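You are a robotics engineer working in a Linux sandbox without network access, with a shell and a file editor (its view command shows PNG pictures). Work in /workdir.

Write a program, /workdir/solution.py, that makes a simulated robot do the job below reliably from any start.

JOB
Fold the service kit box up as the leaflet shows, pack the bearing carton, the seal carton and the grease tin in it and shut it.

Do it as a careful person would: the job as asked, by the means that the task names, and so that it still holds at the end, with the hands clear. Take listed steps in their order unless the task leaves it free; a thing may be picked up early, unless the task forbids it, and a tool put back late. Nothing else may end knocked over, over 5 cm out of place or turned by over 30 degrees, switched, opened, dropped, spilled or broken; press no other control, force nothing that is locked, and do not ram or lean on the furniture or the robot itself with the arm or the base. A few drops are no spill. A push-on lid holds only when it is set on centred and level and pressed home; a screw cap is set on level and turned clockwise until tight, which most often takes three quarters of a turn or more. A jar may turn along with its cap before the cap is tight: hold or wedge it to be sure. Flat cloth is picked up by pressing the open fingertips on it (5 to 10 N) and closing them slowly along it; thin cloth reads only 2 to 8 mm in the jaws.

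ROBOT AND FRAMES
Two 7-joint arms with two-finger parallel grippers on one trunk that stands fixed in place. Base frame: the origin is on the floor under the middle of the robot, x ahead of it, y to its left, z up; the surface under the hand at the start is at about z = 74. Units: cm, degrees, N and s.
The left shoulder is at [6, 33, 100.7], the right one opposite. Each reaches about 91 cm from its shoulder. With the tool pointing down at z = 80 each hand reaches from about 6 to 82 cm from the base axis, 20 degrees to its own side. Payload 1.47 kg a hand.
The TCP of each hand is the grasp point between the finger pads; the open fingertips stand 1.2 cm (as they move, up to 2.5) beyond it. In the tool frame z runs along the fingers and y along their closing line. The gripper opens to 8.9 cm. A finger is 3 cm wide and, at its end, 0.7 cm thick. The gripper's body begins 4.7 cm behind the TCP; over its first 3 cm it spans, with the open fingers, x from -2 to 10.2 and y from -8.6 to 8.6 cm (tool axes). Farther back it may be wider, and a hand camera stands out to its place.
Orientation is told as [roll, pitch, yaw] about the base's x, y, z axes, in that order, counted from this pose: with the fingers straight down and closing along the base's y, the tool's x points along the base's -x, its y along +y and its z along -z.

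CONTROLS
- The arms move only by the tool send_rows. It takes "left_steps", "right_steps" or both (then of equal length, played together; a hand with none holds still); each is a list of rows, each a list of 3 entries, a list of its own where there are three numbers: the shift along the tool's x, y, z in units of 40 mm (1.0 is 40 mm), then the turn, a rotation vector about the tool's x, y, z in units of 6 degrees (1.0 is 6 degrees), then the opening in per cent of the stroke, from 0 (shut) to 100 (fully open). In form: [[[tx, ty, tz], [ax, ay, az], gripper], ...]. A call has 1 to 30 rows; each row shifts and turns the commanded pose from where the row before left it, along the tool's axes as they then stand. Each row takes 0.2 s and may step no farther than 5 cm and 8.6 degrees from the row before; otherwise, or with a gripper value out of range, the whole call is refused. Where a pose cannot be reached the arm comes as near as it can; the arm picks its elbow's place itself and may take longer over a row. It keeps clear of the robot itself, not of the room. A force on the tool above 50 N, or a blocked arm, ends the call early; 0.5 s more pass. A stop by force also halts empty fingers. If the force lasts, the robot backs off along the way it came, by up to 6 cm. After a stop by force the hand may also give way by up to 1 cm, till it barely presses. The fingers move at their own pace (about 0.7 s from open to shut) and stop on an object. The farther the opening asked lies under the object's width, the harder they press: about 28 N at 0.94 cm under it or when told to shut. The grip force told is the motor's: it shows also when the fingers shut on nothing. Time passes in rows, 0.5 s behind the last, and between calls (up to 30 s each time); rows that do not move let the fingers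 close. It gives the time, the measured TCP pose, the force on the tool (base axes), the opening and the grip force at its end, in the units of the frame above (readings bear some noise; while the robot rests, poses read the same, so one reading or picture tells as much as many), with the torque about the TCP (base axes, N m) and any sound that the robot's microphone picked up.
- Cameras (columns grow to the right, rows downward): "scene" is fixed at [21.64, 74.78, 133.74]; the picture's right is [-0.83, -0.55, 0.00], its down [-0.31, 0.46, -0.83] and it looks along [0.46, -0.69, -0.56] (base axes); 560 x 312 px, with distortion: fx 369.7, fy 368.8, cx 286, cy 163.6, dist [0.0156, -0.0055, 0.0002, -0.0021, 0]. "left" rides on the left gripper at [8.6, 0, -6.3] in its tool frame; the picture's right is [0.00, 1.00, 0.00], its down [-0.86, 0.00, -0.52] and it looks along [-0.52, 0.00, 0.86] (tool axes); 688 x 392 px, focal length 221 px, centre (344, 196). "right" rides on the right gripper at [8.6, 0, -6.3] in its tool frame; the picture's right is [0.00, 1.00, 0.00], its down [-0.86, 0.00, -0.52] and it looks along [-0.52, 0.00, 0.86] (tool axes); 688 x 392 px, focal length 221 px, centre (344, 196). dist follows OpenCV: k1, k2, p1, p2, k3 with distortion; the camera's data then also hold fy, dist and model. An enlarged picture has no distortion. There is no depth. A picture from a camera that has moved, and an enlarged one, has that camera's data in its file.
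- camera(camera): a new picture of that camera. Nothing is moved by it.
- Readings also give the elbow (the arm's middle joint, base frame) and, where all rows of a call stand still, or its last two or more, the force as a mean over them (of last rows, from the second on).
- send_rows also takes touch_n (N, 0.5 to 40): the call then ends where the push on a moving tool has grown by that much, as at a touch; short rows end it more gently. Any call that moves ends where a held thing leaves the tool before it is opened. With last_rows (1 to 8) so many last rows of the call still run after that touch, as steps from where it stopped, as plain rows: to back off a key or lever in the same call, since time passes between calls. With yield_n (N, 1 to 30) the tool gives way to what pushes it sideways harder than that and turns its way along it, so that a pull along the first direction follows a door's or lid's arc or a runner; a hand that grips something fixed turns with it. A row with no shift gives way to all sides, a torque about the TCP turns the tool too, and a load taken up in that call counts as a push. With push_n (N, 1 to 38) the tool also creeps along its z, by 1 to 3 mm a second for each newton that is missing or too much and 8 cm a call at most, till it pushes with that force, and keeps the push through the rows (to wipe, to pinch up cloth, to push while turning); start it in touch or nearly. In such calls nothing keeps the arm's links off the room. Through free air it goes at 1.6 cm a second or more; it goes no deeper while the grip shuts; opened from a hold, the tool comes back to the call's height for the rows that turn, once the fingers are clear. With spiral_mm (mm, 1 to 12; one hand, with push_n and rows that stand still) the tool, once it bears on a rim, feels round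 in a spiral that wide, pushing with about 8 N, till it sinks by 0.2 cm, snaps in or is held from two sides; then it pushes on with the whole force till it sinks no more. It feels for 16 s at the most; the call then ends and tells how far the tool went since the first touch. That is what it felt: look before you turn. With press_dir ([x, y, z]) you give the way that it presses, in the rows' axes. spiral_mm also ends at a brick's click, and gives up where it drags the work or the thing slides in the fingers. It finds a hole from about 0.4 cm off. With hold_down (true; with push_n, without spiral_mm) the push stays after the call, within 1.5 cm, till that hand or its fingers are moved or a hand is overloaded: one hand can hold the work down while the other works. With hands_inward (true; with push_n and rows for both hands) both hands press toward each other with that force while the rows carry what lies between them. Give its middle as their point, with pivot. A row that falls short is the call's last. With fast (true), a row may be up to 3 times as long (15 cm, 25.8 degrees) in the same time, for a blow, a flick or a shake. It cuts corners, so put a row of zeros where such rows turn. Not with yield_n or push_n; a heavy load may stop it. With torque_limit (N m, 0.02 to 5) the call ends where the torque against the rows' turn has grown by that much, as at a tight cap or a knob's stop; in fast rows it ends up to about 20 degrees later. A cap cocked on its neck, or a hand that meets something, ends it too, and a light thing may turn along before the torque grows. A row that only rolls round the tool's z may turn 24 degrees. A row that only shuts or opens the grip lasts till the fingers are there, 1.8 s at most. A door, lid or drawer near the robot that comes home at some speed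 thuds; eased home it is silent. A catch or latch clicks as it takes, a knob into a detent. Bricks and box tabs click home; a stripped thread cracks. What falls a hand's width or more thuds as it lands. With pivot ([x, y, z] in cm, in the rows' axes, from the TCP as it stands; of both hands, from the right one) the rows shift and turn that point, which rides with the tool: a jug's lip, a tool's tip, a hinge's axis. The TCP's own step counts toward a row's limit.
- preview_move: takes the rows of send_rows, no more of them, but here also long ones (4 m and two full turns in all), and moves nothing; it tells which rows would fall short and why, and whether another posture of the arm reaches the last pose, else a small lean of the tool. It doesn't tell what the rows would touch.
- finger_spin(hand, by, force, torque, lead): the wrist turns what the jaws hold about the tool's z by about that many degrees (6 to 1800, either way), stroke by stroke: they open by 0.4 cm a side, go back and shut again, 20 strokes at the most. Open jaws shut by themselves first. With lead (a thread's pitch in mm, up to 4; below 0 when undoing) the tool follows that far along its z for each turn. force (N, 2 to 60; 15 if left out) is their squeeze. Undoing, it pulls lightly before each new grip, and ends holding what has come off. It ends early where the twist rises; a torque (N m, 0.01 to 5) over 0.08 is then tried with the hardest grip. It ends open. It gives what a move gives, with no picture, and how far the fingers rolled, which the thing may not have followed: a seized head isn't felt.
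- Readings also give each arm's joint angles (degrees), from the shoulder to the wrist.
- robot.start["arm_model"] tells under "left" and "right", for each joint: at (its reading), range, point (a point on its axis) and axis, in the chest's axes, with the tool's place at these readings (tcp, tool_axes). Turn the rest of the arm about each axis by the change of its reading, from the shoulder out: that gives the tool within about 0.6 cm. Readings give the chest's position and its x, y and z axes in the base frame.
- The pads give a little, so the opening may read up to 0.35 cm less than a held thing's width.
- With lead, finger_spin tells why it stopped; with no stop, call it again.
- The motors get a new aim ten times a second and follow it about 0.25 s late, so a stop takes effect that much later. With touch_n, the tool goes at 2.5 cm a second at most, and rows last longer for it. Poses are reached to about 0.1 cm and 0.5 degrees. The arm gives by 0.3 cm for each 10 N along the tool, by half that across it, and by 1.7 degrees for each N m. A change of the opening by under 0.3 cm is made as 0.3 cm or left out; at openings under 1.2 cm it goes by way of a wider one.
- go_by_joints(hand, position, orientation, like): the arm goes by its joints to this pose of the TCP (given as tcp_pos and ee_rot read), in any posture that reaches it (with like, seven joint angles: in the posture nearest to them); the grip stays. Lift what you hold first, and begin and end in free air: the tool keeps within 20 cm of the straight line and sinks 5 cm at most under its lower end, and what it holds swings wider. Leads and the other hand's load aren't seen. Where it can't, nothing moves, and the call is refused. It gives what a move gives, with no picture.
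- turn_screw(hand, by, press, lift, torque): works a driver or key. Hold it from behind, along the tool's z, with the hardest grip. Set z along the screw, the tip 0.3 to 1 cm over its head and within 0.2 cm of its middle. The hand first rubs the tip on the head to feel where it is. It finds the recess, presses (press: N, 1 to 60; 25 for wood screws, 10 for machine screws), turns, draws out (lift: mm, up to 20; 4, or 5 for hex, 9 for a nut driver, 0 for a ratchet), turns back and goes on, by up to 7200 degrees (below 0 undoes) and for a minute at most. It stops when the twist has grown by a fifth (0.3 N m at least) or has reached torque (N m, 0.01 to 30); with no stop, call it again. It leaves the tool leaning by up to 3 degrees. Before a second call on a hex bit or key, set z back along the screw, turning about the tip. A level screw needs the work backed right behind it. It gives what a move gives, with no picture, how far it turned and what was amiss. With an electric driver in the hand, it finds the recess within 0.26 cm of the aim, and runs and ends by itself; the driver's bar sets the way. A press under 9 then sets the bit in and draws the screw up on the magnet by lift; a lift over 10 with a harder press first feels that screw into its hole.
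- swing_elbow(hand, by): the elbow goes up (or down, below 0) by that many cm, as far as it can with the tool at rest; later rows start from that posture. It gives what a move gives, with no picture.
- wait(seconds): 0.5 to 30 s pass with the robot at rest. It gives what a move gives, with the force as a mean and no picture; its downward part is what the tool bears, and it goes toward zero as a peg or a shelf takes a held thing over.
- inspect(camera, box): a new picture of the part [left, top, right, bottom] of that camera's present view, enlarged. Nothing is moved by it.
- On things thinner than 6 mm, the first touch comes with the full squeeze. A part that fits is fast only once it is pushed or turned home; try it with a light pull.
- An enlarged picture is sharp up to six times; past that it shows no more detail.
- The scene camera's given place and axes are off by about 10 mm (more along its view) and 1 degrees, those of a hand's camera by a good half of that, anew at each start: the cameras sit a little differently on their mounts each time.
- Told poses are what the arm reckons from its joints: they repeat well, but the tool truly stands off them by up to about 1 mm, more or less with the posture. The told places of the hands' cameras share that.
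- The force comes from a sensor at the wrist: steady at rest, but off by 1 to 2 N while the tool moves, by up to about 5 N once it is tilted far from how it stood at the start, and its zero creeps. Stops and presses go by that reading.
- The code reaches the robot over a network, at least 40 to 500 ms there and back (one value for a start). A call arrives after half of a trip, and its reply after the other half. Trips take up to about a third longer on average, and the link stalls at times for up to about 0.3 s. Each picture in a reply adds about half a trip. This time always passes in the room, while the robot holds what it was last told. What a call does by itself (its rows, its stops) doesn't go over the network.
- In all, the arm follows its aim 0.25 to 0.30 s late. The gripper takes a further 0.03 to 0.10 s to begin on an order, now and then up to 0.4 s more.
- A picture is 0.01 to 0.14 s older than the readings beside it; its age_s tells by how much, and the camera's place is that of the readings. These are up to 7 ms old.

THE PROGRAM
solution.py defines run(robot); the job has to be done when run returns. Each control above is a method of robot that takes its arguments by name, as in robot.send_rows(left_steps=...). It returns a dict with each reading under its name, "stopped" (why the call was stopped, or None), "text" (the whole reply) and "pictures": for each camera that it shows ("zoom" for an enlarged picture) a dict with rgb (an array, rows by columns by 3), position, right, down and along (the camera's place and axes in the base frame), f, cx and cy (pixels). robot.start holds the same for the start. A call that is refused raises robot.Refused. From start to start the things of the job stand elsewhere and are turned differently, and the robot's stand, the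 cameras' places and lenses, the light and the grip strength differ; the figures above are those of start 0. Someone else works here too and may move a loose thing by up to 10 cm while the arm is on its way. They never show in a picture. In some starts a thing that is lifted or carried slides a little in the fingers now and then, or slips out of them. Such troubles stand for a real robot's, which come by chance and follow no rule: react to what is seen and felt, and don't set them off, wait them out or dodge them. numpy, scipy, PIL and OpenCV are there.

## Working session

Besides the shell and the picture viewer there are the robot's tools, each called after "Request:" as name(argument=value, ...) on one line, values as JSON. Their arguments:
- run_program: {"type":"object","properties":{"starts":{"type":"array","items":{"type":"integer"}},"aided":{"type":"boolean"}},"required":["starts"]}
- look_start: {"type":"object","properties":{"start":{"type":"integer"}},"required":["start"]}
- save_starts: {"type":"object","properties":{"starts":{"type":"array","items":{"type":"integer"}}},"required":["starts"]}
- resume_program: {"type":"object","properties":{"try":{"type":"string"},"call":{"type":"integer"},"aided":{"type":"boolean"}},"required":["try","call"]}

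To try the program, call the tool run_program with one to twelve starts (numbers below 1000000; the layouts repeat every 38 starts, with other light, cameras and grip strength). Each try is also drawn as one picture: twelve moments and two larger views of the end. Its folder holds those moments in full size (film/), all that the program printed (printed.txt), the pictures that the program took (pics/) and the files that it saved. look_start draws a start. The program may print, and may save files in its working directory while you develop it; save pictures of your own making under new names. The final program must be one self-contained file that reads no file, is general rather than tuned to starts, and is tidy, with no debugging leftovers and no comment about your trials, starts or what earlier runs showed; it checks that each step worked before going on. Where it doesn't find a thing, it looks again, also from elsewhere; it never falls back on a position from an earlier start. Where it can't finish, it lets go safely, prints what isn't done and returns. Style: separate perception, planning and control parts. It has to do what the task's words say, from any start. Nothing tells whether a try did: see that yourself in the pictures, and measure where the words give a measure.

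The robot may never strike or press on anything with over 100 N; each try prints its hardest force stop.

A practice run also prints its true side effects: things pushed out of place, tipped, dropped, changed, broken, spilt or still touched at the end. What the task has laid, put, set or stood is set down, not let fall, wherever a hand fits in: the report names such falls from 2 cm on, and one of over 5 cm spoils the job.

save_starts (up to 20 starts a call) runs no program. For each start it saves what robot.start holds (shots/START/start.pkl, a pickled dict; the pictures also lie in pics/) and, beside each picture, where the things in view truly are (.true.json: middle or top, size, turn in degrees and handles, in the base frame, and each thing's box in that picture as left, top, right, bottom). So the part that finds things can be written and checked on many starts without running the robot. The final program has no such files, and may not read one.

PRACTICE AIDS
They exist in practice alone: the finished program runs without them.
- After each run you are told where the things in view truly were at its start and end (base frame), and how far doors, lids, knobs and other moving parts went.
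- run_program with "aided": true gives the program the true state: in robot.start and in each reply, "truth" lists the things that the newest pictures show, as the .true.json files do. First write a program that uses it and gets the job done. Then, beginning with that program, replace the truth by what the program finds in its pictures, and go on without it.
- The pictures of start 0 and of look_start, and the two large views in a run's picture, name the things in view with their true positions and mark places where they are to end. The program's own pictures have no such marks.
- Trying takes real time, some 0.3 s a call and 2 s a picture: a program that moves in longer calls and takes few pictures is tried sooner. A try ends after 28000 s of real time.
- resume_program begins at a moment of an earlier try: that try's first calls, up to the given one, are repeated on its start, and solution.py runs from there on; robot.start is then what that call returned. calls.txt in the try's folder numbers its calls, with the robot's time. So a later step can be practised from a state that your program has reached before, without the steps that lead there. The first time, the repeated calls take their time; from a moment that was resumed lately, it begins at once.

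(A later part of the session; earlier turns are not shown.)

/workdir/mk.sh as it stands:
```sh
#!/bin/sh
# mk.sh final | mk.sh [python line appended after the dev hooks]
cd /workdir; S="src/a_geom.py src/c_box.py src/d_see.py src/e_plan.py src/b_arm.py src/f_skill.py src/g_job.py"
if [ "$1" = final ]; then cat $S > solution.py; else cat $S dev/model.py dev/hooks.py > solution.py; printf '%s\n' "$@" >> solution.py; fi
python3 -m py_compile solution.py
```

Request:
resume_program(try="065_start12", call=490, aided=true)

```text
start 12: the program ran to its end; ended at 1131 s after 98 calls; force stops 0; side effects: none; picture: runs/070_start12/film.png
truly, at the start (base frame, cm): service kit box middle [57.6, -11.1, 74.1], turned 1.0 degrees; bearing carton middle [56.0, -36.1, 74.8], turned -64.0 degrees; service kit box inside top [57.6, -10.9, 74.3], turned 1.0 degrees; seal carton middle [41.7, -34.8, 74.8], turned 13.0 degrees; grease tin middle [67.4, 34.2, 74.9], turned -62.0 degrees; service kit box left lid wing middle [47.1, 8.6, 74.1], turned to 0.0 degrees (shut 90.0, open 0.0); service kit box left back ear middle [46.4, -1.3, 74.1], turned to 0.0 degrees (shut 90.0, open 0.0); service kit box lid middle [57.3, 8.5, 74.1], turned to 0.0 degrees (shut 90.0, open 0.0); service kit box back wall middle [57.4, -1.0, 74.1], turned to -0.0 degrees (shut 90.0, open 0.0); service kit box left side middle [46.6, -11.3, 74.1], turned to 0.0 degrees (shut 90.0, open 0.0); service kit box lid flap middle [57.1, 17.6, 74.1], turned to 0.0 degrees (shut 90.0, open 0.0); service kit box right lid wing middle [67.4, 9.0, 74.1], turned to 0.0 degrees (shut 90.0, open 0.0); service kit box right back ear middle [68.5, -0.9, 74.1], turned to 0.0 degrees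 (shut 90.0, open 0.0); service kit box left front ear middle [46.8, -21.5, 74.1], turned to 0.0 degrees (shut 90.0, open 0.0); service kit box right side middle [68.7, -10.9, 74.1], turned to 0.0 degrees (shut 90.0, open 0.0); service kit box front wall middle [57.8, -21.2, 74.1], turned to -0.0 degrees (shut 90.0, open 0.0)
truly, at the end (base frame, cm): service kit box middle [52.8, -5.5, 74.1], turned 0.0 degrees; bearing carton middle [54.0, -35.1, 74.8], turned -94.0 degrees; service kit box inside top [52.8, -5.4, 74.3], turned 0.0 degrees; seal carton middle [66.1, -35.0, 74.8], turned -6.0 degrees; grease tin middle [58.8, 36.2, 74.9], turned -60.0 degrees; service kit box lid flap middle [52.6, 21.3, 81.7], turned to 43.9 degrees (shut 90.0, open 0.0); service kit box wall top middle [52.8, -13.4, 77.9], turned to 90.8 degrees (shut 90.0, open 0.0); service kit box inner wall middle [52.8, -13.0, 76.1], turned to 88.1 degrees (shut 90.0, open 0.0); service kit box front wall middle [52.8, -13.7, 76.1], turned to 89.2 degrees (shut 90.0, open 0.0); service kit box lid middle [52.6, 13.5, 77.9], turned to -1.1 degrees (shut 90.0, open 0.0); service kit box right side middle [61.9, -5.5, 76.1], turned to 89.2 degrees (shut 90.0, open 0.0); service kit box left side middle [43.6, -5.6, 76.1], turned to 90.3 degrees (shut 90.0, open 0.0); service kit box right lid wing middle [61.1, 13.3, 79.4], turned to 100.1 degrees (shut 90.0, open 0.0); service kit box left lid wing middle [44.2, 13.2, 79.4], turned to 101.3 degrees (shut 90.0, open 0.0); service kit box right back ear middle [59.7, 2.6, 76.1], turned to 81.9 degrees (shut 90.0, open 0.0); service kit box left back ear middle [45.7, 2.5, 76.0], turned to 84.1 degrees (shut 90.0, open 0.0)
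truly, parts that move: service kit box left lid wing turns from 90 (shut) to 0 (open) degrees: 0 at the start, 0 to 101.3 on the way, 101.3 at the end; service kit box left back ear turns from 90 (shut) to 0 (open) degrees: 0 at the start, 0 to 84.1 on the way, 84.1 at the end; service kit box lid turns from 90 (shut) to 0 (open) degrees: 0 at the start, -1.1 to 0 on the way, -1.1 at the end; service kit box back wall turns from 90 (shut) to 0 (open) degrees: -0 at the start, -0 to 20.2 on the way, 20.1 at the end; service kit box left side turns from 90 (shut) to 0 (open) degrees: 0 at the start, 0 to 90.3 on the way, 90.3 at the end; service kit box lid flap turns from 90 (shut) to 0 (open) degrees: 0 at the start, 0 to 43.9 on the way, 43.9 at the end; service kit box right lid wing turns from 90 (shut) to 0 (open) degrees: 0 at the start, 0 to 100.1 on the way, 100.1 at the end; service kit box right back ear turns from 90 (shut) to 0 (open) degrees: 0 at the start, 0 to 81.9 on the way, 81.9 at the end
drop b -0.1 -0.2 [-2.1 -7.6  7.3]
hover 506 [-2.  -5.2  0. ] 88 right 88 [ 54. -36.  74.] (array([-2. , -5.3,  2.8]), 100.0, 90)
hover 508 [-2.1 -5.2  0. ] 88 right 88 [ 54. -36.  74.] (array([-2. , -5.3,  2.8]), 100.0, 90)
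hover 510 [-2.1 -5.1  0. ] 88 right 88 [ 54. -36.  74.] (array([-2. , -5.3,  2.8]), 100.0, 90)
truth 523 (array([  0.8, -29.5,   0.8]), -94.0, 0)
drop s -0.8 -1.1 [ 1.  -6.7  7.3]
hover 538 [ 1.8 -5.1  0. ] 85 right 85 [ 66. -36.  74.] (array([ 1.5, -5.9,  2.5]), -6.0, 90)
hover 540 [ 0.3 -5.1  0. ] 85 right 85 [ 66. -36.  74.] (array([ 1.5, -5.9,  2.5]), -6.0, 90)
hover 542 [ 0.4 -5.2  0. ] 85 right 85 [ 66. -36.  74.] (array([ 1.5, -5.9,  2.5]), -6.0, 90)
truth 555 (array([ 13. , -29.5,   0.8]), -6.0, 0)
drop g -0.2 -0.3 [8.4 4.4 7.6]
hover 569 [6.6 3.2 0. ] 183 left 363 [60. 36. 74.] (array([7.6, 4.5, 2.5]), -88.0, 88)
hover 572 [6.5 3.2 0. ] 176 left 356 [60. 36. 74.] (array([7.6, 4.5, 2.5]), -88.0, 88)
hover 575 [6.5 3.2 0. ] 178 left 358 [60. 36. 74.] (array([7.6, 4.5, 2.5]), -88.0, 88)
truth 588 (array([ 6. , 41.8,  0.9]), -60.0, 0)
The box is folded, packed and shut.
end fS=89 nS=90 fFE=90 fBE=82 nBE=84 FW=89 WT=91 IW=88 BW=20 fW=100 nW=101 FL=44 cpu 14
```

```bash
cd /workdir; ./mk.sh; cp solution.py dev/sol_071.py; rm -rf /tmp/src_071; cp -r src /tmp/src_071; df -h /workdir | tail -1; du -sh runs
```

```text
/dev/vda        252G  4.9G   77G   6% /
3.2G	runs
```

Request:
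run_program(starts=[98,113,91,76,77,78,79,81,82,83,84,85], aided=true)

```text
start 98: the program ran to its end; ended at 1283 s after 634 calls; force stops 1, the hardest at 50 N; side effects: none; picture: runs/071_start98/film.png
truly, at the start (base frame, cm): service kit box middle [50.2, -3.1, 74.1], turned 25.0 degrees; bearing carton middle [56.5, -21.8, 74.8], turned 39.0 degrees; service kit box inside top [50.1, -3.0, 74.3], turned 25.0 degrees; seal carton middle [47.1, -34.1, 74.8], turned 118.0 degrees; grease tin middle [58.0, 44.9, 74.9], turned -178.0 degrees; service kit box left front ear middle [44.6, -17.1, 74.1], turned to 0.0 degrees (shut 90.0, open 0.0); service kit box lid middle [41.8, 14.6, 74.1], turned to -0.0 degrees (shut 90.0, open 0.0); service kit box inner wall middle [56.4, -16.2, 74.1], turned to 0.0 degrees (shut 90.0, open 0.0); service kit box lid flap middle [37.9, 22.8, 74.1], turned to 0.0 degrees (shut 90.0, open 0.0); service kit box right lid wing middle [50.8, 19.2, 74.1], turned to 0.0 degrees (shut 90.0, open 0.0); service kit box wall top middle [55.5, -14.3, 74.1], turned to -0.0 degrees (shut 90.0, open 0.0); service kit box back wall middle [45.9, 6.0, 74.1], turned to -0.0 degrees (shut 90.0, open 0.0); service kit box front wall middle [54.5, -12.2, 74.1], turned to -0.0 degrees (shut 90.0, open 0.0); service kit box left lid wing middle [32.5, 10.5, 74.1], turned to 0.0 degrees (shut 90.0, open 0.0); service kit box right back ear middle [55.9, 10.6, 74.1], turned to 0.0 degrees (shut 90.0, open 0.0); service kit box left side middle [40.2, -7.9, 74.1], turned to 0.0 degrees (shut 90.0, open 0.0)
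truly, at the end (base frame, cm): service kit box inside top [53.5, -4.6, 74.3], turned 1.0 degrees; service kit box wall top middle [53.7, -12.6, 77.9], turned to 91.6 degrees (shut 90.0, open 0.0); service kit box front wall middle [53.7, -12.9, 76.1], turned to 89.2 degrees (shut 90.0, open 0.0); service kit box inner wall middle [53.7, -12.2, 76.1], turned to 87.3 degrees (shut 90.0, open 0.0); service kit box lid middle [53.5, -4.0, 77.6], turned to 95.5 degrees (shut 90.0, open 0.0); service kit box left side middle [44.4, -4.9, 76.1], turned to 89.6 degrees (shut 90.0, open 0.0); service kit box left lid wing middle [45.1, -4.4, 76.2], turned to 101.4 degrees (shut 90.0, open 0.0); service kit box right side middle [62.7, -4.6, 76.1], turned to 90.1 degrees (shut 90.0, open 0.0); service kit box back wall middle [53.4, 3.5, 76.1], turned to 86.9 degrees (shut 90.0, open 0.0); leaflet middle [91.3, 9.9, 87.3], turned -77.0 degrees
truly, parts that move: service kit box left front ear turns from 90 (shut) to 0 (open) degrees: 0 at the start, -78.9 to 157.5 on the way, 89.5 at the end; service kit box lid turns from 90 (shut) to 0 (open) degrees: -0 at the start, -1.3 to 95.5 on the way, 95.5 at the end; service kit box inner wall turns from 90 (shut) to 0 (open) degrees: 0 at the start, 0 to 108.8 on the way, 87.3 at the end; service kit box lid flap turns from 90 (shut) to 0 (open) degrees: 0 at the start, -0.1 to 96.9 on the way, 83.8 at the end; service kit box right lid wing turns from 90 (shut) to 0 (open) degrees: 0 at the start, -0.1 to 172 on the way, 101.4 at the end; service kit box wall top turns from 90 (shut) to 0 (open) degrees: -0 at the start, -0 to 98.4 on the way, 91.6 at the end; service kit box back wall turns from 90 (shut) to 0 (open) degrees: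 -0 at the start, -0.9 to 90.7 on the way, 86.9 at the end; service kit box front wall turns from 90 (shut) to 0 (open) degrees: -0 at the start, -0 to 90.7 on the way, 89.2 at the end
   STOP@429 stopped in row 20 (left hand): the force on the tool passed its limit at 50 N (the readings are from after the
The box is folded, packed and shut.
end fS=90 nS=90 fFE=90 nFE=90 fBE=89 nBE=89 FW=89 WT=92 IW=87 BW=87 LID=96 fW=101 nW=101 FL=84 cpu 46

start 113: the program ran to its end; ended at 1441 s after 769 calls; force stops 0; side effects: none; picture: runs/071_start113/film.png
truly, at the start (base frame, cm): service kit box middle [51.9, -5.7, 74.1], turned 174.0 degrees; bearing carton middle [71.8, -48.2, 74.8], turned 35.0 degrees; service kit box inside top [51.9, -5.9, 74.3], turned 174.0 degrees; seal carton middle [46.3, -42.4, 74.8], turned -93.0 degrees; grease tin middle [62.4, 18.1, 74.9], turned 37.0 degrees; service kit box lid flap middle [48.9, -34.3, 74.1], turned to 0.0 degrees (shut 90.0, open 0.0); service kit box lid middle [49.9, -25.3, 74.1], turned to 0.0 degrees (shut 90.0, open 0.0); service kit box right lid wing middle [39.8, -24.5, 74.1], turned to 0.0 degrees (shut 90.0, open 0.0); service kit box left lid wing middle [59.9, -26.6, 74.1], turned to 0.0 degrees (shut 90.0, open 0.0); service kit box right front ear middle [42.0, 5.5, 74.1], turned to 0.0 degrees (shut 90.0, open 0.0); service kit box right side middle [40.9, -4.6, 74.1], turned to 0.0 degrees (shut 90.0, open 0.0); service kit box front wall middle [52.9, 4.3, 74.1], turned to -0.0 degrees (shut 90.0, open 0.0); service kit box back wall middle [50.8, -15.8, 74.1], turned to -0.0 degrees (shut 90.0, open 0.0); service kit box wall top middle [53.2, 6.5, 74.1], turned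 to 0.0 degrees (shut 90.0, open 0.0); service kit box inner wall middle [53.4, 8.7, 74.1], turned to 0.0 degrees (shut 90.0, open 0.0); service kit box right back ear middle [39.9, -14.5, 74.1], turned to 0.0 degrees (shut 90.0, open 0.0)
truly, at the end (base frame, cm): service kit box middle [53.6, 4.6, 74.1], turned 179.0 degrees; service kit box inside top [53.6, 4.4, 74.3], turned 179.0 degrees; service kit box wall top middle [53.8, 12.5, 77.9], turned to 92.8 degrees (shut 90.0, open 0.0); service kit box front wall middle [53.8, 12.8, 76.1], turned to 89.2 degrees (shut 90.0, open 0.0); service kit box inner wall middle [53.7, 12.1, 76.1], turned to 86.1 degrees (shut 90.0, open 0.0); service kit box lid middle [53.5, 4.0, 77.6], turned to 94.6 degrees (shut 90.0, open 0.0); service kit box right side middle [44.4, 4.8, 76.1], turned to 89.7 degrees (shut 90.0, open 0.0); service kit box left side middle [62.7, 4.4, 76.1], turned to 89.4 degrees (shut 90.0, open 0.0); service kit box back wall middle [53.3, -3.6, 76.1], turned to 87.9 degrees (shut 90.0, open 0.0); leaflet middle [88.1, -18.3, 87.3], turned -94.0 degrees
truly, parts that move: service kit box lid flap turns from 90 (shut) to 0 (open) degrees: 0 at the start, -0.1 to 101.9 on the way, 85 at the end; service kit box lid turns from 90 (shut) to 0 (open) degrees: 0 at the start, -1 to 94.6 on the way, 94.6 at the end; service kit box right lid wing turns from 90 (shut) to 0 (open) degrees: 0 at the start, 0 to 172 on the way, 100.6 at the end; service kit box left lid wing turns from 90 (shut) to 0 (open) degrees: 0 at the start, -0.1 to 172 on the way, 99.8 at the end; service kit box right front ear turns from 90 (shut) to 0 (open) degrees: 0 at the start, -78.9 to 157.9 on the way, 89.5 at the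 end; service kit box right side turns from 90 (shut) to 0 (open) degrees: 0 at the start, 0 to 160.6 on the way, 89.7 at the end; service kit box front wall turns from 90 (shut) to 0 (open) degrees: -0 at the start, -0 to 90.7 on the way, 89.2 at the end; service kit box back wall turns from 90 (shut) to 0 (open) degrees: -0 at the start, -2.1 to 90.7 on the way, 87.9 at the end
  look@215 BAD (215, 84) [-0.1  -0.12  0.19]
  look@306 BAD (84, 31) [-0.06 -0.18 -0.19] FW=38/33 WT=0/37
locking the front wall: it is not locked yet
locking the front wall: it is not locked yet
locking the front wall: it is not locked yet
locking the front wall: it is not locked yet
The box is folded, packed and shut.
end fS=89 nS=90 fFE=90 nFE=90 fBE=89 nBE=89 FW=89 WT=93 IW=86 BW=88 LID=95 fW=100 nW=101 FL=85 cpu 58

start 91: the program ran to its end; ended at 1125 s after 588 calls; force stops 0; side effects: none; picture: runs/071_start91/film.png
truly, at the start (base frame, cm): service kit box middle [42.0, -15.4, 74.1], turned 15.0 degrees; bearing carton middle [42.6, -38.0, 74.8], turned -65.0 degrees; service kit box inside top [42.0, -15.2, 74.3], turned 15.0 degrees; seal carton middle [57.0, -35.7, 74.8], turned 71.0 degrees; grease tin middle [59.8, 35.0, 74.9], turned 33.0 degrees; service kit box lid middle [36.8, 3.5, 74.1], turned to 0.0 degrees (shut 90.0, open 0.0); service kit box inner wall middle [45.9, -29.4, 74.1], turned to 0.0 degrees (shut 90.0, open 0.0); service kit box lid flap middle [34.3, 12.3, 74.1], turned to 0.0 degrees (shut 90.0, open 0.0); service kit box right lid wing middle [46.5, 6.5, 74.1], turned to 0.0 degrees (shut 90.0, open 0.0); service kit box wall top middle [45.3, -27.2, 74.1], turned to 0.0 degrees (shut 90.0, open 0.0); service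 kit box front wall middle [44.7, -25.1, 74.1], turned to -0.0 degrees (shut 90.0, open 0.0); service kit box left lid wing middle [26.9, 1.1, 74.1], turned to 0.0 degrees (shut 90.0, open 0.0); service kit box back wall middle [39.3, -5.7, 74.1], turned to -0.0 degrees (shut 90.0, open 0.0); service kit box left front ear middle [34.1, -28.1, 74.1], turned to 0.0 degrees (shut 90.0, open 0.0); service kit box right back ear middle [50.0, -2.8, 74.1], turned to 0.0 degrees (shut 90.0, open 0.0); service kit box right front ear middle [55.4, -22.2, 74.1], turned to 0.0 degrees (shut 90.0, open 0.0)
truly, at the end (base frame, cm): service kit box inside top [43.6, -5.0, 74.3], turned 2.0 degrees; service kit box wall top middle [43.8, -13.0, 78.0], turned to 90.1 degrees (shut 90.0, open 0.0); service kit box front wall middle [43.8, -13.3, 76.1], turned to 89.2 degrees (shut 90.0, open 0.0); service kit box inner wall middle [43.8, -12.6, 76.1], turned to 88.8 degrees (shut 90.0, open 0.0); service kit box lid middle [43.6, -4.4, 77.6], turned to 95.5 degrees (shut 90.0, open 0.0); service kit box left side middle [34.4, -5.4, 76.1], turned to 89.4 degrees (shut 90.0, open 0.0); service kit box right side middle [52.8, -4.9, 76.1], turned to 89.4 degrees (shut 90.0, open 0.0); service kit box back wall middle [43.4, 3.1, 76.1], turned to 86.9 degrees (shut 90.0, open 0.0); leaflet middle [74.9, -2.5, 87.3], turned -97.0 degrees
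truly, parts that move: service kit box lid turns from 90 (shut) to 0 (open) degrees: 0 at the start, -1.1 to 95.5 on the way, 95.5 at the end; service kit box inner wall turns from 90 (shut) to 0 (open) degrees: 0 at the start, -1.5 to 109.2 on the way, 88.8 at the end; service kit box lid flap turns from 90 (shut) to 0 (open) degrees: 0 at the start, -0.1 to 105.3 on the way, 83.9 at the end; service kit box right lid wing turns from 90 (shut) to 0 (open) degrees: 0 at the start, -0.1 to 172 on the way, 100.8 at the end; service kit box wall top turns from 90 (shut) to 0 (open) degrees: 0 at the start, 0 to 97.3 on the way, 90.1 at the end; service kit box front wall turns from 90 (shut) to 0 (open) degrees: -0 at the start, -0 to 90.8 on the way, 89.2 at the end; service kit box left lid wing turns from 90 (shut) to 0 (open) degrees: 0 at the start, -0.1 to 172 on the way, 100.8 at the end; service kit box back wall turns from 90 (shut) to 0 (open) degrees: -0 at the start, -1.5 to 90.7 on the way, 86.9 at the end
  look@270 BAD (96, 34) [-0.11  0.18 -0.04] FW=20/41
The box is folded, packed and shut.
end fS=89 nS=89 fFE=90 nFE=90 fBE=89 nBE=89 FW=89 WT=90 IW=89 BW=87 LID=96 fW=101 nW=101 FL=84 cpu 47

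start 76: the program ran to its end; ended at 1300 s after 637 calls; force stops 0; side effects: none; picture: runs/071_start76/film.png
truly, at the start (base frame, cm): service kit box middle [62.7, -1.0, 74.1], turned -16.0 degrees; bearing carton middle [73.8, -20.1, 74.8], turned -1.0 degrees; service kit box inside top [62.7, -0.9, 74.3], turned -16.0 degrees; seal carton middle [60.1, -33.5, 74.8], turned -165.0 degrees; grease tin middle [65.6, 46.7, 74.9], turned -20.0 degrees; service kit box left back ear middle [54.9, 11.7, 74.1], turned to 0.0 degrees (shut 90.0, open 0.0); service kit box left lid wing middle [58.6, 20.9, 74.1], turned to 0.0 degrees (shut 90.0, open 0.0); service kit box left front ear middle [49.2, -7.7, 74.1], turned to 0.0 degrees (shut 90.0, open 0.0); service kit box left side middle [52.1, 2.1, 74.1], turned to 0.0 degrees (shut 90.0, open 0.0); service kit box inner wall middle [58.6, -14.9, 74.1], turned to 0.0 degrees (shut 90.0, open 0.0); service kit box wall top middle [59.2, -12.8, 74.1], turned to 0.0 degrees (shut 90.0, open 0.0); service kit box front wall middle [59.8, -10.7, 74.1], turned to -0.0 degrees (shut 90.0, open 0.0); service kit box back wall middle [65.5, 8.6, 74.1], turned to -0.0 degrees (shut 90.0, open 0.0); service kit box lid middle [68.2, 17.8, 74.1], turned to 0.0 degrees (shut 90.0, open 0.0); service kit box lid flap middle [70.8, 26.5, 74.1], turned to 0.0 degrees (shut 90.0, open 0.0); service kit box right front ear middle [70.4, -13.9, 74.1], turned to 0.0 degrees (shut 90.0, open 0.0)
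truly, at the end (base frame, cm): service kit box middle [55.4, -5.4, 74.1], turned -1.0 degrees; service kit box inside top [55.4, -5.3, 74.3], turned -1.0 degrees; service kit box wall top middle [55.3, -13.3, 77.9], turned to 91.4 degrees (shut 90.0, open 0.0); service kit box front wall middle [55.3, -13.6, 76.1], turned to 89.2 degrees (shut 90.0, open 0.0); service kit box inner wall middle [55.3, -12.9, 76.1], turned to 87.5 degrees (shut 90.0, open 0.0); service kit box lid middle [55.4, -4.8, 77.6], turned to 93.7 degrees (shut 90.0, open 0.0); service kit box right side middle [64.5, -5.5, 76.1], turned to 89.3 degrees (shut 90.0, open 0.0); service kit box left side middle [46.2, -5.3, 76.1], turned to 90.0 degrees (shut 90.0, open 0.0); service kit box back wall middle [55.5, 2.8, 76.1], turned to 88.8 degrees (shut 90.0, open 0.0); leaflet middle [94.4, 15.8, 87.3], turned -88.0 degrees
truly, parts that move: service kit box left back ear turns from 90 (shut) to 0 (open) degrees: 0 at the start, -78.9 to 156.4 on the way, 89.4 at the end; service kit box left lid wing turns from 90 (shut) to 0 (open) degrees: 0 at the start, -0.1 to 172 on the way, 101.2 at the end; service kit box left front ear turns from 90 (shut) to 0 (open) degrees: 0 at the start, -78.9 to 158.1 on the way, 89.5 at the end; service kit box left side turns from 90 (shut) to 0 (open) degrees: 0 at the start, 0 to 160.7 on the way, 90 at the end; service kit box inner wall turns from 90 (shut) to 0 (open) degrees: 0 at the start, 0 to 101.8 on the way, 87.5 at the end; service kit box wall top turns from 90 (shut) to 0 (open) degrees: 0 at the start, 0 to 98.4 on the way, 91.4 at the end; service kit box front wall turns from 90 (shut) to 0 (open) degrees: -0 at the start, -0 to 90.7 on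 the way, 89.2 at the end; service kit box back wall turns from 90 (shut) to 0 (open) degrees: -0 at the start, -1.9 to 90.7 on the way, 88.8 at the end
The box is folded, packed and shut.
end fS=89 nS=90 fFE=90 nFE=90 fBE=89 nBE=89 FW=89 WT=91 IW=88 BW=89 LID=94 fW=101 nW=101 FL=86 cpu 49

start 77: the program ran to its end; ended at 1312 s after 648 calls; force stops 0; side effects: none; picture: runs/071_start77/film.png
truly, at the start (base frame, cm): service kit box middle [50.1, 6.2, 74.1], turned -14.0 degrees; bearing carton middle [59.9, -13.0, 74.8], turned -159.0 degrees; service kit box inside top [50.2, 6.3, 74.3], turned -14.0 degrees; seal carton middle [62.4, -33.3, 74.8], turned 139.0 degrees; grease tin middle [58.2, 42.0, 74.9], turned -3.0 degrees; service kit box right lid wing middle [64.7, 23.1, 74.1], turned to 0.0 degrees (shut 90.0, open 0.0); service kit box lid middle [54.8, 25.2, 74.1], turned to 0.0 degrees (shut 90.0, open 0.0); service kit box right back ear middle [63.2, 13.3, 74.1], turned to 0.0 degrees (shut 90.0, open 0.0); service kit box back wall middle [52.5, 16.0, 74.1], turned to -0.0 degrees (shut 90.0, open 0.0); service kit box lid flap middle [56.9, 34.1, 74.1], turned to 0.0 degrees (shut 90.0, open 0.0); service kit box left lid wing middle [45.0, 27.9, 74.1], turned to 0.0 degrees (shut 90.0, open 0.0); service kit box left back ear middle [41.8, 18.5, 74.1], turned to 0.0 degrees (shut 90.0, open 0.0); service kit box right side middle [60.9, 3.6, 74.1], turned to 0.0 degrees (shut 90.0, open 0.0); service kit box left side middle [39.4, 8.8, 74.1], turned to 0.0 degrees (shut 90.0, open 0.0); leaflet middle [80.5, -2.2, 87.3], turned -84.0 degrees; service kit box inner wall middle [46.7, -7.9, 74.1], turned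 to 0.0 degrees (shut 90.0, open 0.0)
truly, at the end (base frame, cm): service kit box middle [51.5, -4.0, 74.1], turned -1.0 degrees; service kit box inside top [51.5, -3.8, 74.3], turned -1.0 degrees; service kit box wall top middle [51.4, -11.8, 77.9], turned to 92.2 degrees (shut 90.0, open 0.0); service kit box front wall middle [51.4, -12.2, 76.1], turned to 89.2 degrees (shut 90.0, open 0.0); service kit box inner wall middle [51.5, -11.5, 76.1], turned to 86.7 degrees (shut 90.0, open 0.0); service kit box lid middle [51.5, -3.4, 77.6], turned to 93.2 degrees (shut 90.0, open 0.0); service kit box left side middle [42.4, -3.9, 76.1], turned to 89.3 degrees (shut 90.0, open 0.0); service kit box right side middle [60.7, -4.1, 76.1], turned to 89.3 degrees (shut 90.0, open 0.0); service kit box back wall middle [51.6, 4.2, 76.1], turned to 89.2 degrees (shut 90.0, open 0.0); leaflet middle [80.5, -2.2, 87.3], turned -84.0 degrees
truly, parts that move: service kit box right lid wing turns from 90 (shut) to 0 (open) degrees: 0 at the start, -0.1 to 172 on the way, 100.3 at the end; service kit box lid turns from 90 (shut) to 0 (open) degrees: 0 at the start, -1.2 to 93.2 on the way, 93.2 at the end; service kit box right back ear turns from 90 (shut) to 0 (open) degrees: 0 at the start, -78.9 to 157.5 on the way, 89.4 at the end; service kit box back wall turns from 90 (shut) to 0 (open) degrees: -0 at the start, -1.7 to 90.7 on the way, 89.2 at the end; service kit box lid flap turns from 90 (shut) to 0 (open) degrees: 0 at the start, -0.1 to 100.4 on the way, 86.7 at the end; service kit box left lid wing turns from 90 (shut) to 0 (open) degrees: 0 at the start, 0 to 172 on the way, 101.4 at the end; service kit box left back ear turns from 90 (shut) to 0 (open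) degrees: 0 at the start, -78.9 to 157.9 on the way, 89.4 at the end; service kit box right side turns from 90 (shut) to 0 (open) degrees: 0 at the start, -0.1 to 160.9 on the way, 89.3 at the end
The box is folded, packed and shut.
end fS=89 nS=89 fFE=90 nFE=90 fBE=89 nBE=89 FW=89 WT=92 IW=87 BW=89 LID=93 fW=100 nW=101 FL=87 cpu 51

start 78: the program ran to its end; ended at 1270 s after 625 calls; force stops 0; side effects: none; picture: runs/071_start78/film.png
truly, at the start (base frame, cm): service kit box middle [63.9, -2.2, 74.1], turned 22.0 degrees; bearing carton middle [56.1, -35.2, 74.8], turned -24.0 degrees; service kit box inside top [63.8, -2.1, 74.3], turned 22.0 degrees; seal carton middle [64.2, -29.0, 74.8], turned 71.0 degrees; grease tin middle [58.2, 38.0, 74.9], turned 140.0 degrees; service kit box left front ear middle [57.6, -15.9, 74.1], turned to 0.0 degrees (shut 90.0, open 0.0); service kit box left side middle [53.7, -6.5, 74.1], turned to 0.0 degrees (shut 90.0, open 0.0); service kit box left lid wing middle [46.9, 12.3, 74.1], turned to 0.0 degrees (shut 90.0, open 0.0); service kit box left back ear middle [49.9, 2.8, 74.1], turned to 0.0 degrees (shut 90.0, open 0.0); service kit box inner wall middle [69.4, -15.7, 74.1], turned to 0.0 degrees (shut 90.0, open 0.0); service kit box wall top middle [68.6, -13.6, 74.1], turned to 0.0 degrees (shut 90.0, open 0.0); service kit box front wall middle [67.7, -11.6, 74.1], turned to -0.0 degrees (shut 90.0, open 0.0); service kit box lid flap middle [52.9, 24.3, 74.1], turned to 0.0 degrees (shut 90.0, open 0.0); service kit box lid middle [56.4, 15.9, 74.1], turned to 0.0 degrees (shut 90.0, open 0.0); service kit box back wall middle [60.0, 7.1, 74.1], turned to -0.0 degrees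 (shut 90.0, open 0.0); service kit box right lid wing middle [65.7, 20.0, 74.1], turned to 0.0 degrees (shut 90.0, open 0.0)
truly, at the end (base frame, cm): service kit box inside top [55.8, -4.9, 74.3], turned 3.0 degrees; service kit box wall top middle [56.2, -12.9, 77.9], turned to 92.2 degrees (shut 90.0, open 0.0); service kit box front wall middle [56.2, -13.2, 76.1], turned to 89.2 degrees (shut 90.0, open 0.0); service kit box inner wall middle [56.2, -12.5, 76.1], turned to 86.7 degrees (shut 90.0, open 0.0); service kit box lid middle [55.7, -4.4, 77.6], turned to 94.6 degrees (shut 90.0, open 0.0); service kit box left side middle [46.6, -5.6, 76.1], turned to 90.1 degrees (shut 90.0, open 0.0); service kit box right side middle [64.9, -4.5, 76.1], turned to 89.4 degrees (shut 90.0, open 0.0); service kit box back wall middle [55.3, 3.1, 76.1], turned to 87.9 degrees (shut 90.0, open 0.0); leaflet middle [90.6, 18.1, 87.3], turned -93.0 degrees
truly, parts that move: service kit box left front ear turns from 90 (shut) to 0 (open) degrees: 0 at the start, -78.9 to 158.7 on the way, 89.5 at the end; service kit box left side turns from 90 (shut) to 0 (open) degrees: 0 at the start, 0 to 160.8 on the way, 90.1 at the end; service kit box left lid wing turns from 90 (shut) to 0 (open) degrees: 0 at the start, -0.1 to 172 on the way, 101.3 at the end; service kit box left back ear turns from 90 (shut) to 0 (open) degrees: 0 at the start, -78.9 to 159 on the way, 89.3 at the end; service kit box inner wall turns from 90 (shut) to 0 (open) degrees: 0 at the start, -1.5 to 103.5 on the way, 86.7 at the end; service kit box wall top turns from 90 (shut) to 0 (open) degrees: 0 at the start, 0 to 98.2 on the way, 92.2 at the end; service kit box front wall turns from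 90 (shut) to 0 (open) degrees: -0 at the start, -0 to 90.8 on the way, 89.2 at the end; service kit box lid flap turns from 90 (shut) to 0 (open) degrees: 0 at the start, -0.1 to 103.7 on the way, 85 at the end
The box is folded, packed and shut.
end fS=89 nS=90 fFE=90 nFE=90 fBE=89 nBE=89 FW=89 WT=92 IW=87 BW=88 LID=95 fW=100 nW=101 FL=85 cpu 51

start 79: the program ran to its end; ended at 1183 s after 631 calls; force stops 0; side effects: none; picture: runs/071_start79/film.png
truly, at the start (base frame, cm): service kit box middle [65.4, -19.8, 74.1], turned 1.0 degrees; bearing carton middle [45.9, -44.0, 74.8], turned 171.0 degrees; service kit box inside top [65.4, -19.6, 74.3], turned 1.0 degrees; seal carton middle [53.8, -41.2, 74.8], turned -75.0 degrees; grease tin middle [56.9, 16.1, 74.9], turned 59.0 degrees; service kit box left lid wing middle [54.9, -0.1, 74.1], turned to 0.0 degrees (shut 90.0, open 0.0); service kit box left back ear middle [54.2, -10.0, 74.1], turned to 0.0 degrees (shut 90.0, open 0.0); service kit box lid middle [65.1, -0.2, 74.1], turned to 0.0 degrees (shut 90.0, open 0.0); service kit box left side middle [54.3, -20.0, 74.1], turned to 0.0 degrees (shut 90.0, open 0.0); service kit box back wall middle [65.2, -9.7, 74.1], turned to -0.0 degrees (shut 90.0, open 0.0); service kit box lid flap middle [64.9, 8.9, 74.1], turned to 0.0 degrees (shut 90.0, open 0.0); service kit box left front ear middle [54.6, -30.2, 74.1], turned to 0.0 degrees (shut 90.0, open 0.0); service kit box right lid wing middle [75.2, 0.3, 74.1], turned to 0.0 degrees (shut 90.0, open 0.0); service kit box inner wall middle [65.7, -34.3, 74.1], turned to 0.0 degrees (shut 90.0, open 0.0); service kit box wall top middle [65.6, -32.1, 74.1], turned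 to 0.0 degrees (shut 90.0, open 0.0); service kit box right back ear middle [76.3, -9.6, 74.1], turned to 0.0 degrees (shut 90.0, open 0.0)
truly, at the end (base frame, cm): service kit box inside top [55.9, -4.4, 74.3], turned 5.0 degrees; service kit box wall top middle [56.6, -12.4, 78.0], turned to 90.6 degrees (shut 90.0, open 0.0); service kit box front wall middle [56.6, -12.7, 76.1], turned to 89.2 degrees (shut 90.0, open 0.0); service kit box inner wall middle [56.6, -12.0, 76.1], turned to 88.3 degrees (shut 90.0, open 0.0); service kit box lid middle [55.9, -3.8, 77.6], turned to 95.5 degrees (shut 90.0, open 0.0); service kit box left side middle [46.8, -5.3, 76.1], turned to 89.7 degrees (shut 90.0, open 0.0); service kit box back wall middle [55.3, 3.7, 76.1], turned to 86.9 degrees (shut 90.0, open 0.0); service kit box right side middle [65.1, -3.7, 76.1], turned to 89.4 degrees (shut 90.0, open 0.0); leaflet middle [96.2, -19.3, 87.3], turned -104.0 degrees
truly, parts that move: service kit box left lid wing turns from 90 (shut) to 0 (open) degrees: 0 at the start, -0.1 to 172 on the way, 101 at the end; service kit box left back ear turns from 90 (shut) to 0 (open) degrees: 0 at the start, -78.9 to 157 on the way, 89.2 at the end; service kit box lid turns from 90 (shut) to 0 (open) degrees: 0 at the start, -1 to 95.5 on the way, 95.5 at the end; service kit box left side turns from 90 (shut) to 0 (open) degrees: 0 at the start, 0 to 160.6 on the way, 89.7 at the end; service kit box back wall turns from 90 (shut) to 0 (open) degrees: -0 at the start, -1.5 to 90.7 on the way, 86.9 at the end; service kit box lid flap turns from 90 (shut) to 0 (open) degrees: 0 at the start, -0.1 to 104.1 on the way, 83.8 at the end; service kit box left front ear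 turns from 90 (shut) to 0 (open) degrees: 0 at the start, -78.9 to 157.2 on the way, 89.5 at the end; service kit box right lid wing turns from 90 (shut) to 0 (open) degrees: 0 at the start, -0.1 to 172 on the way, 99.6 at the end
The box is folded, packed and shut.
end fS=89 nS=90 fFE=90 nFE=90 fBE=89 nBE=89 FW=89 WT=91 IW=88 BW=87 LID=96 fW=100 nW=101 FL=84 cpu 47

start 81: the program ran to its end; ended at 1166 s after 617 calls; force stops 0; side effects: none; picture: runs/071_start81/film.png
truly, at the start (base frame, cm): service kit box middle [53.4, -17.4, 74.1], turned 11.0 degrees; bearing carton middle [73.8, -18.8, 74.8], turned 169.0 degrees; service kit box inside top [53.4, -17.2, 74.3], turned 11.0 degrees; seal carton middle [46.8, -46.6, 74.8], turned -31.0 degrees; grease tin middle [61.0, 26.1, 74.9], turned 27.0 degrees; service kit box lid flap middle [47.9, 10.8, 74.1], turned to 0.0 degrees (shut 90.0, open 0.0); service kit box lid middle [49.6, 1.9, 74.1], turned to 0.0 degrees (shut 90.0, open 0.0); service kit box right lid wing middle [59.5, 4.1, 74.1], turned to 0.0 degrees (shut 90.0, open 0.0); service kit box left lid wing middle [39.6, 0.2, 74.1], turned to 0.0 degrees (shut 90.0, open 0.0); service kit box back wall middle [51.5, -7.5, 74.1], turned to -0.0 degrees (shut 90.0, open 0.0); service kit box right back ear middle [62.3, -5.5, 74.1], turned to 0.0 degrees (shut 90.0, open 0.0); service kit box left front ear middle [44.5, -29.5, 74.1], turned to 0.0 degrees (shut 90.0, open 0.0); service kit box left side middle [42.5, -19.5, 74.1], turned to 0.0 degrees (shut 90.0, open 0.0); service kit box left back ear middle [40.6, -9.7, 74.1], turned to 0.0 degrees (shut 90.0, open 0.0); service kit box front wall middle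 [55.3, -27.3, 74.1], turned to -0.0 degrees (shut 90.0, open 0.0); service kit box wall top middle [55.7, -29.5, 74.1], turned to 0.0 degrees (shut 90.0, open 0.0)
truly, at the end (base frame, cm): service kit box inside top [53.1, -5.8, 74.3], turned 0.0 degrees; service kit box wall top middle [53.1, -13.8, 77.9], turned to 91.9 degrees (shut 90.0, open 0.0); service kit box front wall middle [53.1, -14.2, 76.1], turned to 89.2 degrees (shut 90.0, open 0.0); service kit box inner wall middle [53.1, -13.4, 76.1], turned to 87.0 degrees (shut 90.0, open 0.0); service kit box lid middle [53.1, -5.3, 77.6], turned to 95.4 degrees (shut 90.0, open 0.0); service kit box left side middle [43.9, -6.1, 76.1], turned to 89.5 degrees (shut 90.0, open 0.0); service kit box right side middle [62.2, -5.9, 76.1], turned to 89.5 degrees (shut 90.0, open 0.0); service kit box back wall middle [53.0, 2.3, 76.1], turned to 87.0 degrees (shut 90.0, open 0.0); leaflet middle [90.8, -16.1, 87.3], turned -90.0 degrees
truly, parts that move: service kit box lid flap turns from 90 (shut) to 0 (open) degrees: 0 at the start, -0.1 to 105.2 on the way, 84 at the end; service kit box lid turns from 90 (shut) to 0 (open) degrees: 0 at the start, -1 to 95.4 on the way, 95.4 at the end; service kit box right lid wing turns from 90 (shut) to 0 (open) degrees: 0 at the start, -0.1 to 172 on the way, 99.8 at the end; service kit box left lid wing turns from 90 (shut) to 0 (open) degrees: 0 at the start, -0.1 to 172 on the way, 100.7 at the end; service kit box back wall turns from 90 (shut) to 0 (open) degrees: -0 at the start, -1.1 to 90.7 on the way, 87 at the end; service kit box right back ear turns from 90 (shut) to 0 (open) degrees: 0 at the start, -78.9 to 156.9 on the way, 89.2 at the end; service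 kit box left front ear turns from 90 (shut) to 0 (open) degrees: 0 at the start, -78.9 to 158.1 on the way, 89.5 at the end; service kit box left side turns from 90 (shut) to 0 (open) degrees: 0 at the start, 0 to 160.6 on the way, 89.5 at the end
  look@283 BAD (94, 38) [-0.21  0.23  0.01] FW=21/42
The box is folded, packed and shut.
end fS=90 nS=90 fFE=90 nFE=90 fBE=89 nBE=89 FW=89 WT=92 IW=87 BW=87 LID=95 fW=100 nW=101 FL=84 cpu 46

start 82: the program ran to its end; ended at 913 s after 514 calls; force stops 0; side effects: none; picture: runs/071_start82/film.png
truly, at the start (base frame, cm): service kit box middle [61.8, -0.9, 74.1], turned 173.0 degrees; bearing carton middle [70.1, -46.4, 74.8], turned -78.0 degrees; service kit box inside top [61.7, -1.0, 74.3], turned 173.0 degrees; seal carton middle [41.8, -37.9, 74.8], turned 120.0 degrees; grease tin middle [69.9, 29.2, 74.9], turned -166.0 degrees; service kit box right front ear middle [52.0, 10.6, 74.1], turned to 0.0 degrees (shut 90.0, open 0.0); service kit box right side middle [50.8, 0.5, 74.1], turned to 0.0 degrees (shut 90.0, open 0.0); service kit box right lid wing middle [49.3, -19.4, 74.1], turned to 0.0 degrees (shut 90.0, open 0.0); service kit box front wall middle [63.0, 9.1, 74.1], turned to -0.0 degrees (shut 90.0, open 0.0); service kit box wall top middle [63.3, 11.4, 74.1], turned to 0.0 degrees (shut 90.0, open 0.0); service kit box right back ear middle [49.6, -9.4, 74.1], turned to 0.0 degrees (shut 90.0, open 0.0); service kit box inner wall middle [63.5, 13.5, 74.1], turned to 0.0 degrees (shut 90.0, open 0.0); service kit box lid middle [59.4, -20.3, 74.1], turned to 0.0 degrees (shut 90.0, open 0.0); service kit box lid flap middle [58.3, -29.4, 74.1], turned to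 0.0 degrees (shut 90.0, open 0.0); service kit box back wall middle [60.5, -10.9, 74.1], turned to -0.0 degrees (shut 90.0, open 0.0); service kit box left front ear middle [74.0, 7.9, 74.1], turned to 0.0 degrees (shut 90.0, open 0.0)
truly, at the end (base frame, cm): service kit box middle [52.8, 5.2, 74.2], turned -180.0 degrees; bearing carton middle [70.1, -46.4, 74.8], turned -78.0 degrees; service kit box inside top [52.8, 5.1, 74.3], turned -180.0 degrees; seal carton middle [41.8, -37.9, 74.8], turned 120.0 degrees; grease tin middle [65.8, 36.0, 74.9], turned -166.0 degrees; service kit box inner wall middle [52.8, 14.2, 78.8], turned to 67.0 degrees (shut 90.0, open 0.0); service kit box wall top middle [52.7, 15.8, 77.5], turned to 29.9 degrees (shut 90.0, open 0.0); service kit box lid flap middle [52.9, -23.5, 74.2], turned to 0.0 degrees (shut 90.0, open 0.0); service kit box front wall middle [52.8, 14.6, 75.7], turned to 52.0 degrees (shut 90.0, open 0.0); service kit box left front ear middle [59.6, 13.2, 76.0], turned to 86.8 degrees (shut 90.0, open 0.0); service kit box right front ear middle [46.0, 13.2, 76.0], turned to 86.7 degrees (shut 90.0, open 0.0); service kit box lid middle [52.9, -14.4, 74.1], turned to 0.0 degrees (shut 90.0, open 0.0); service kit box right lid wing middle [42.8, -14.7, 74.2], turned to 1.3 degrees (shut 90.0, open 0.0); service kit box left lid wing middle [63.0, -14.6, 74.2], turned to 1.3 degrees (shut 90.0, open 0.0); service kit box left side middle [62.0, 5.3, 76.1], turned to 90.0 degrees (shut 90.0, open 0.0); service kit box right side middle [43.6, 5.2, 76.1], turned to 89.9 degrees (shut 90.0, open 0.0)
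truly, parts that move: service kit box right front ear turns from 90 (shut) to 0 (open) degrees: 0 at the start, -78.9 to 158 on the way, 86.7 at the end; service kit box right side turns from 90 (shut) to 0 (open) degrees: 0 at the start, 0 to 160.7 on the way, 89.9 at the end; service kit box right lid wing turns from 90 (shut) to 0 (open) degrees: 0 at the start, 0 to 1.5 on the way, 1.3 at the end; service kit box front wall turns from 90 (shut) to 0 (open) degrees: -0 at the start, -0 to 90.7 on the way, 52 at the end; service kit box wall top turns from 90 (shut) to 0 (open) degrees: 0 at the start, 0 to 98.4 on the way, 29.9 at the end; service kit box right back ear turns from 90 (shut) to 0 (open) degrees: 0 at the start, -78.9 to 157.6 on the way, 83.2 at the end; service kit box inner wall turns from 90 (shut) to 0 (open) degrees: 0 at the start, 0 to 116.7 on the way, 67 at the end; service kit box lid turns from 90 (shut) to 0 (open) degrees: 0 at the start, 0 to 4.1 on the way, 0 at the end
locking the front wall: it is not locked yet
locking the front wall: it is not locked yet
locking the front wall: it is not locked yet
locking the front wall: it is not locked yet
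locking the front wall: it is not locked yet
locking the front wall: it is not locked yet
Stopped: locking the front wall did not work. Not done: roll the front wall over and lock it; fold the wings and the flap; fold the back wall; pack th
end fS=90 nS=90 fFE=87 nFE=87 fBE=83 nBE=83 FW=52 WT=30 IW=67 cpu 37

start 83: the program ran to its end; ended at 1236 s after 689 calls; force stops 0; side effects: none; picture: runs/071_start83/film.png
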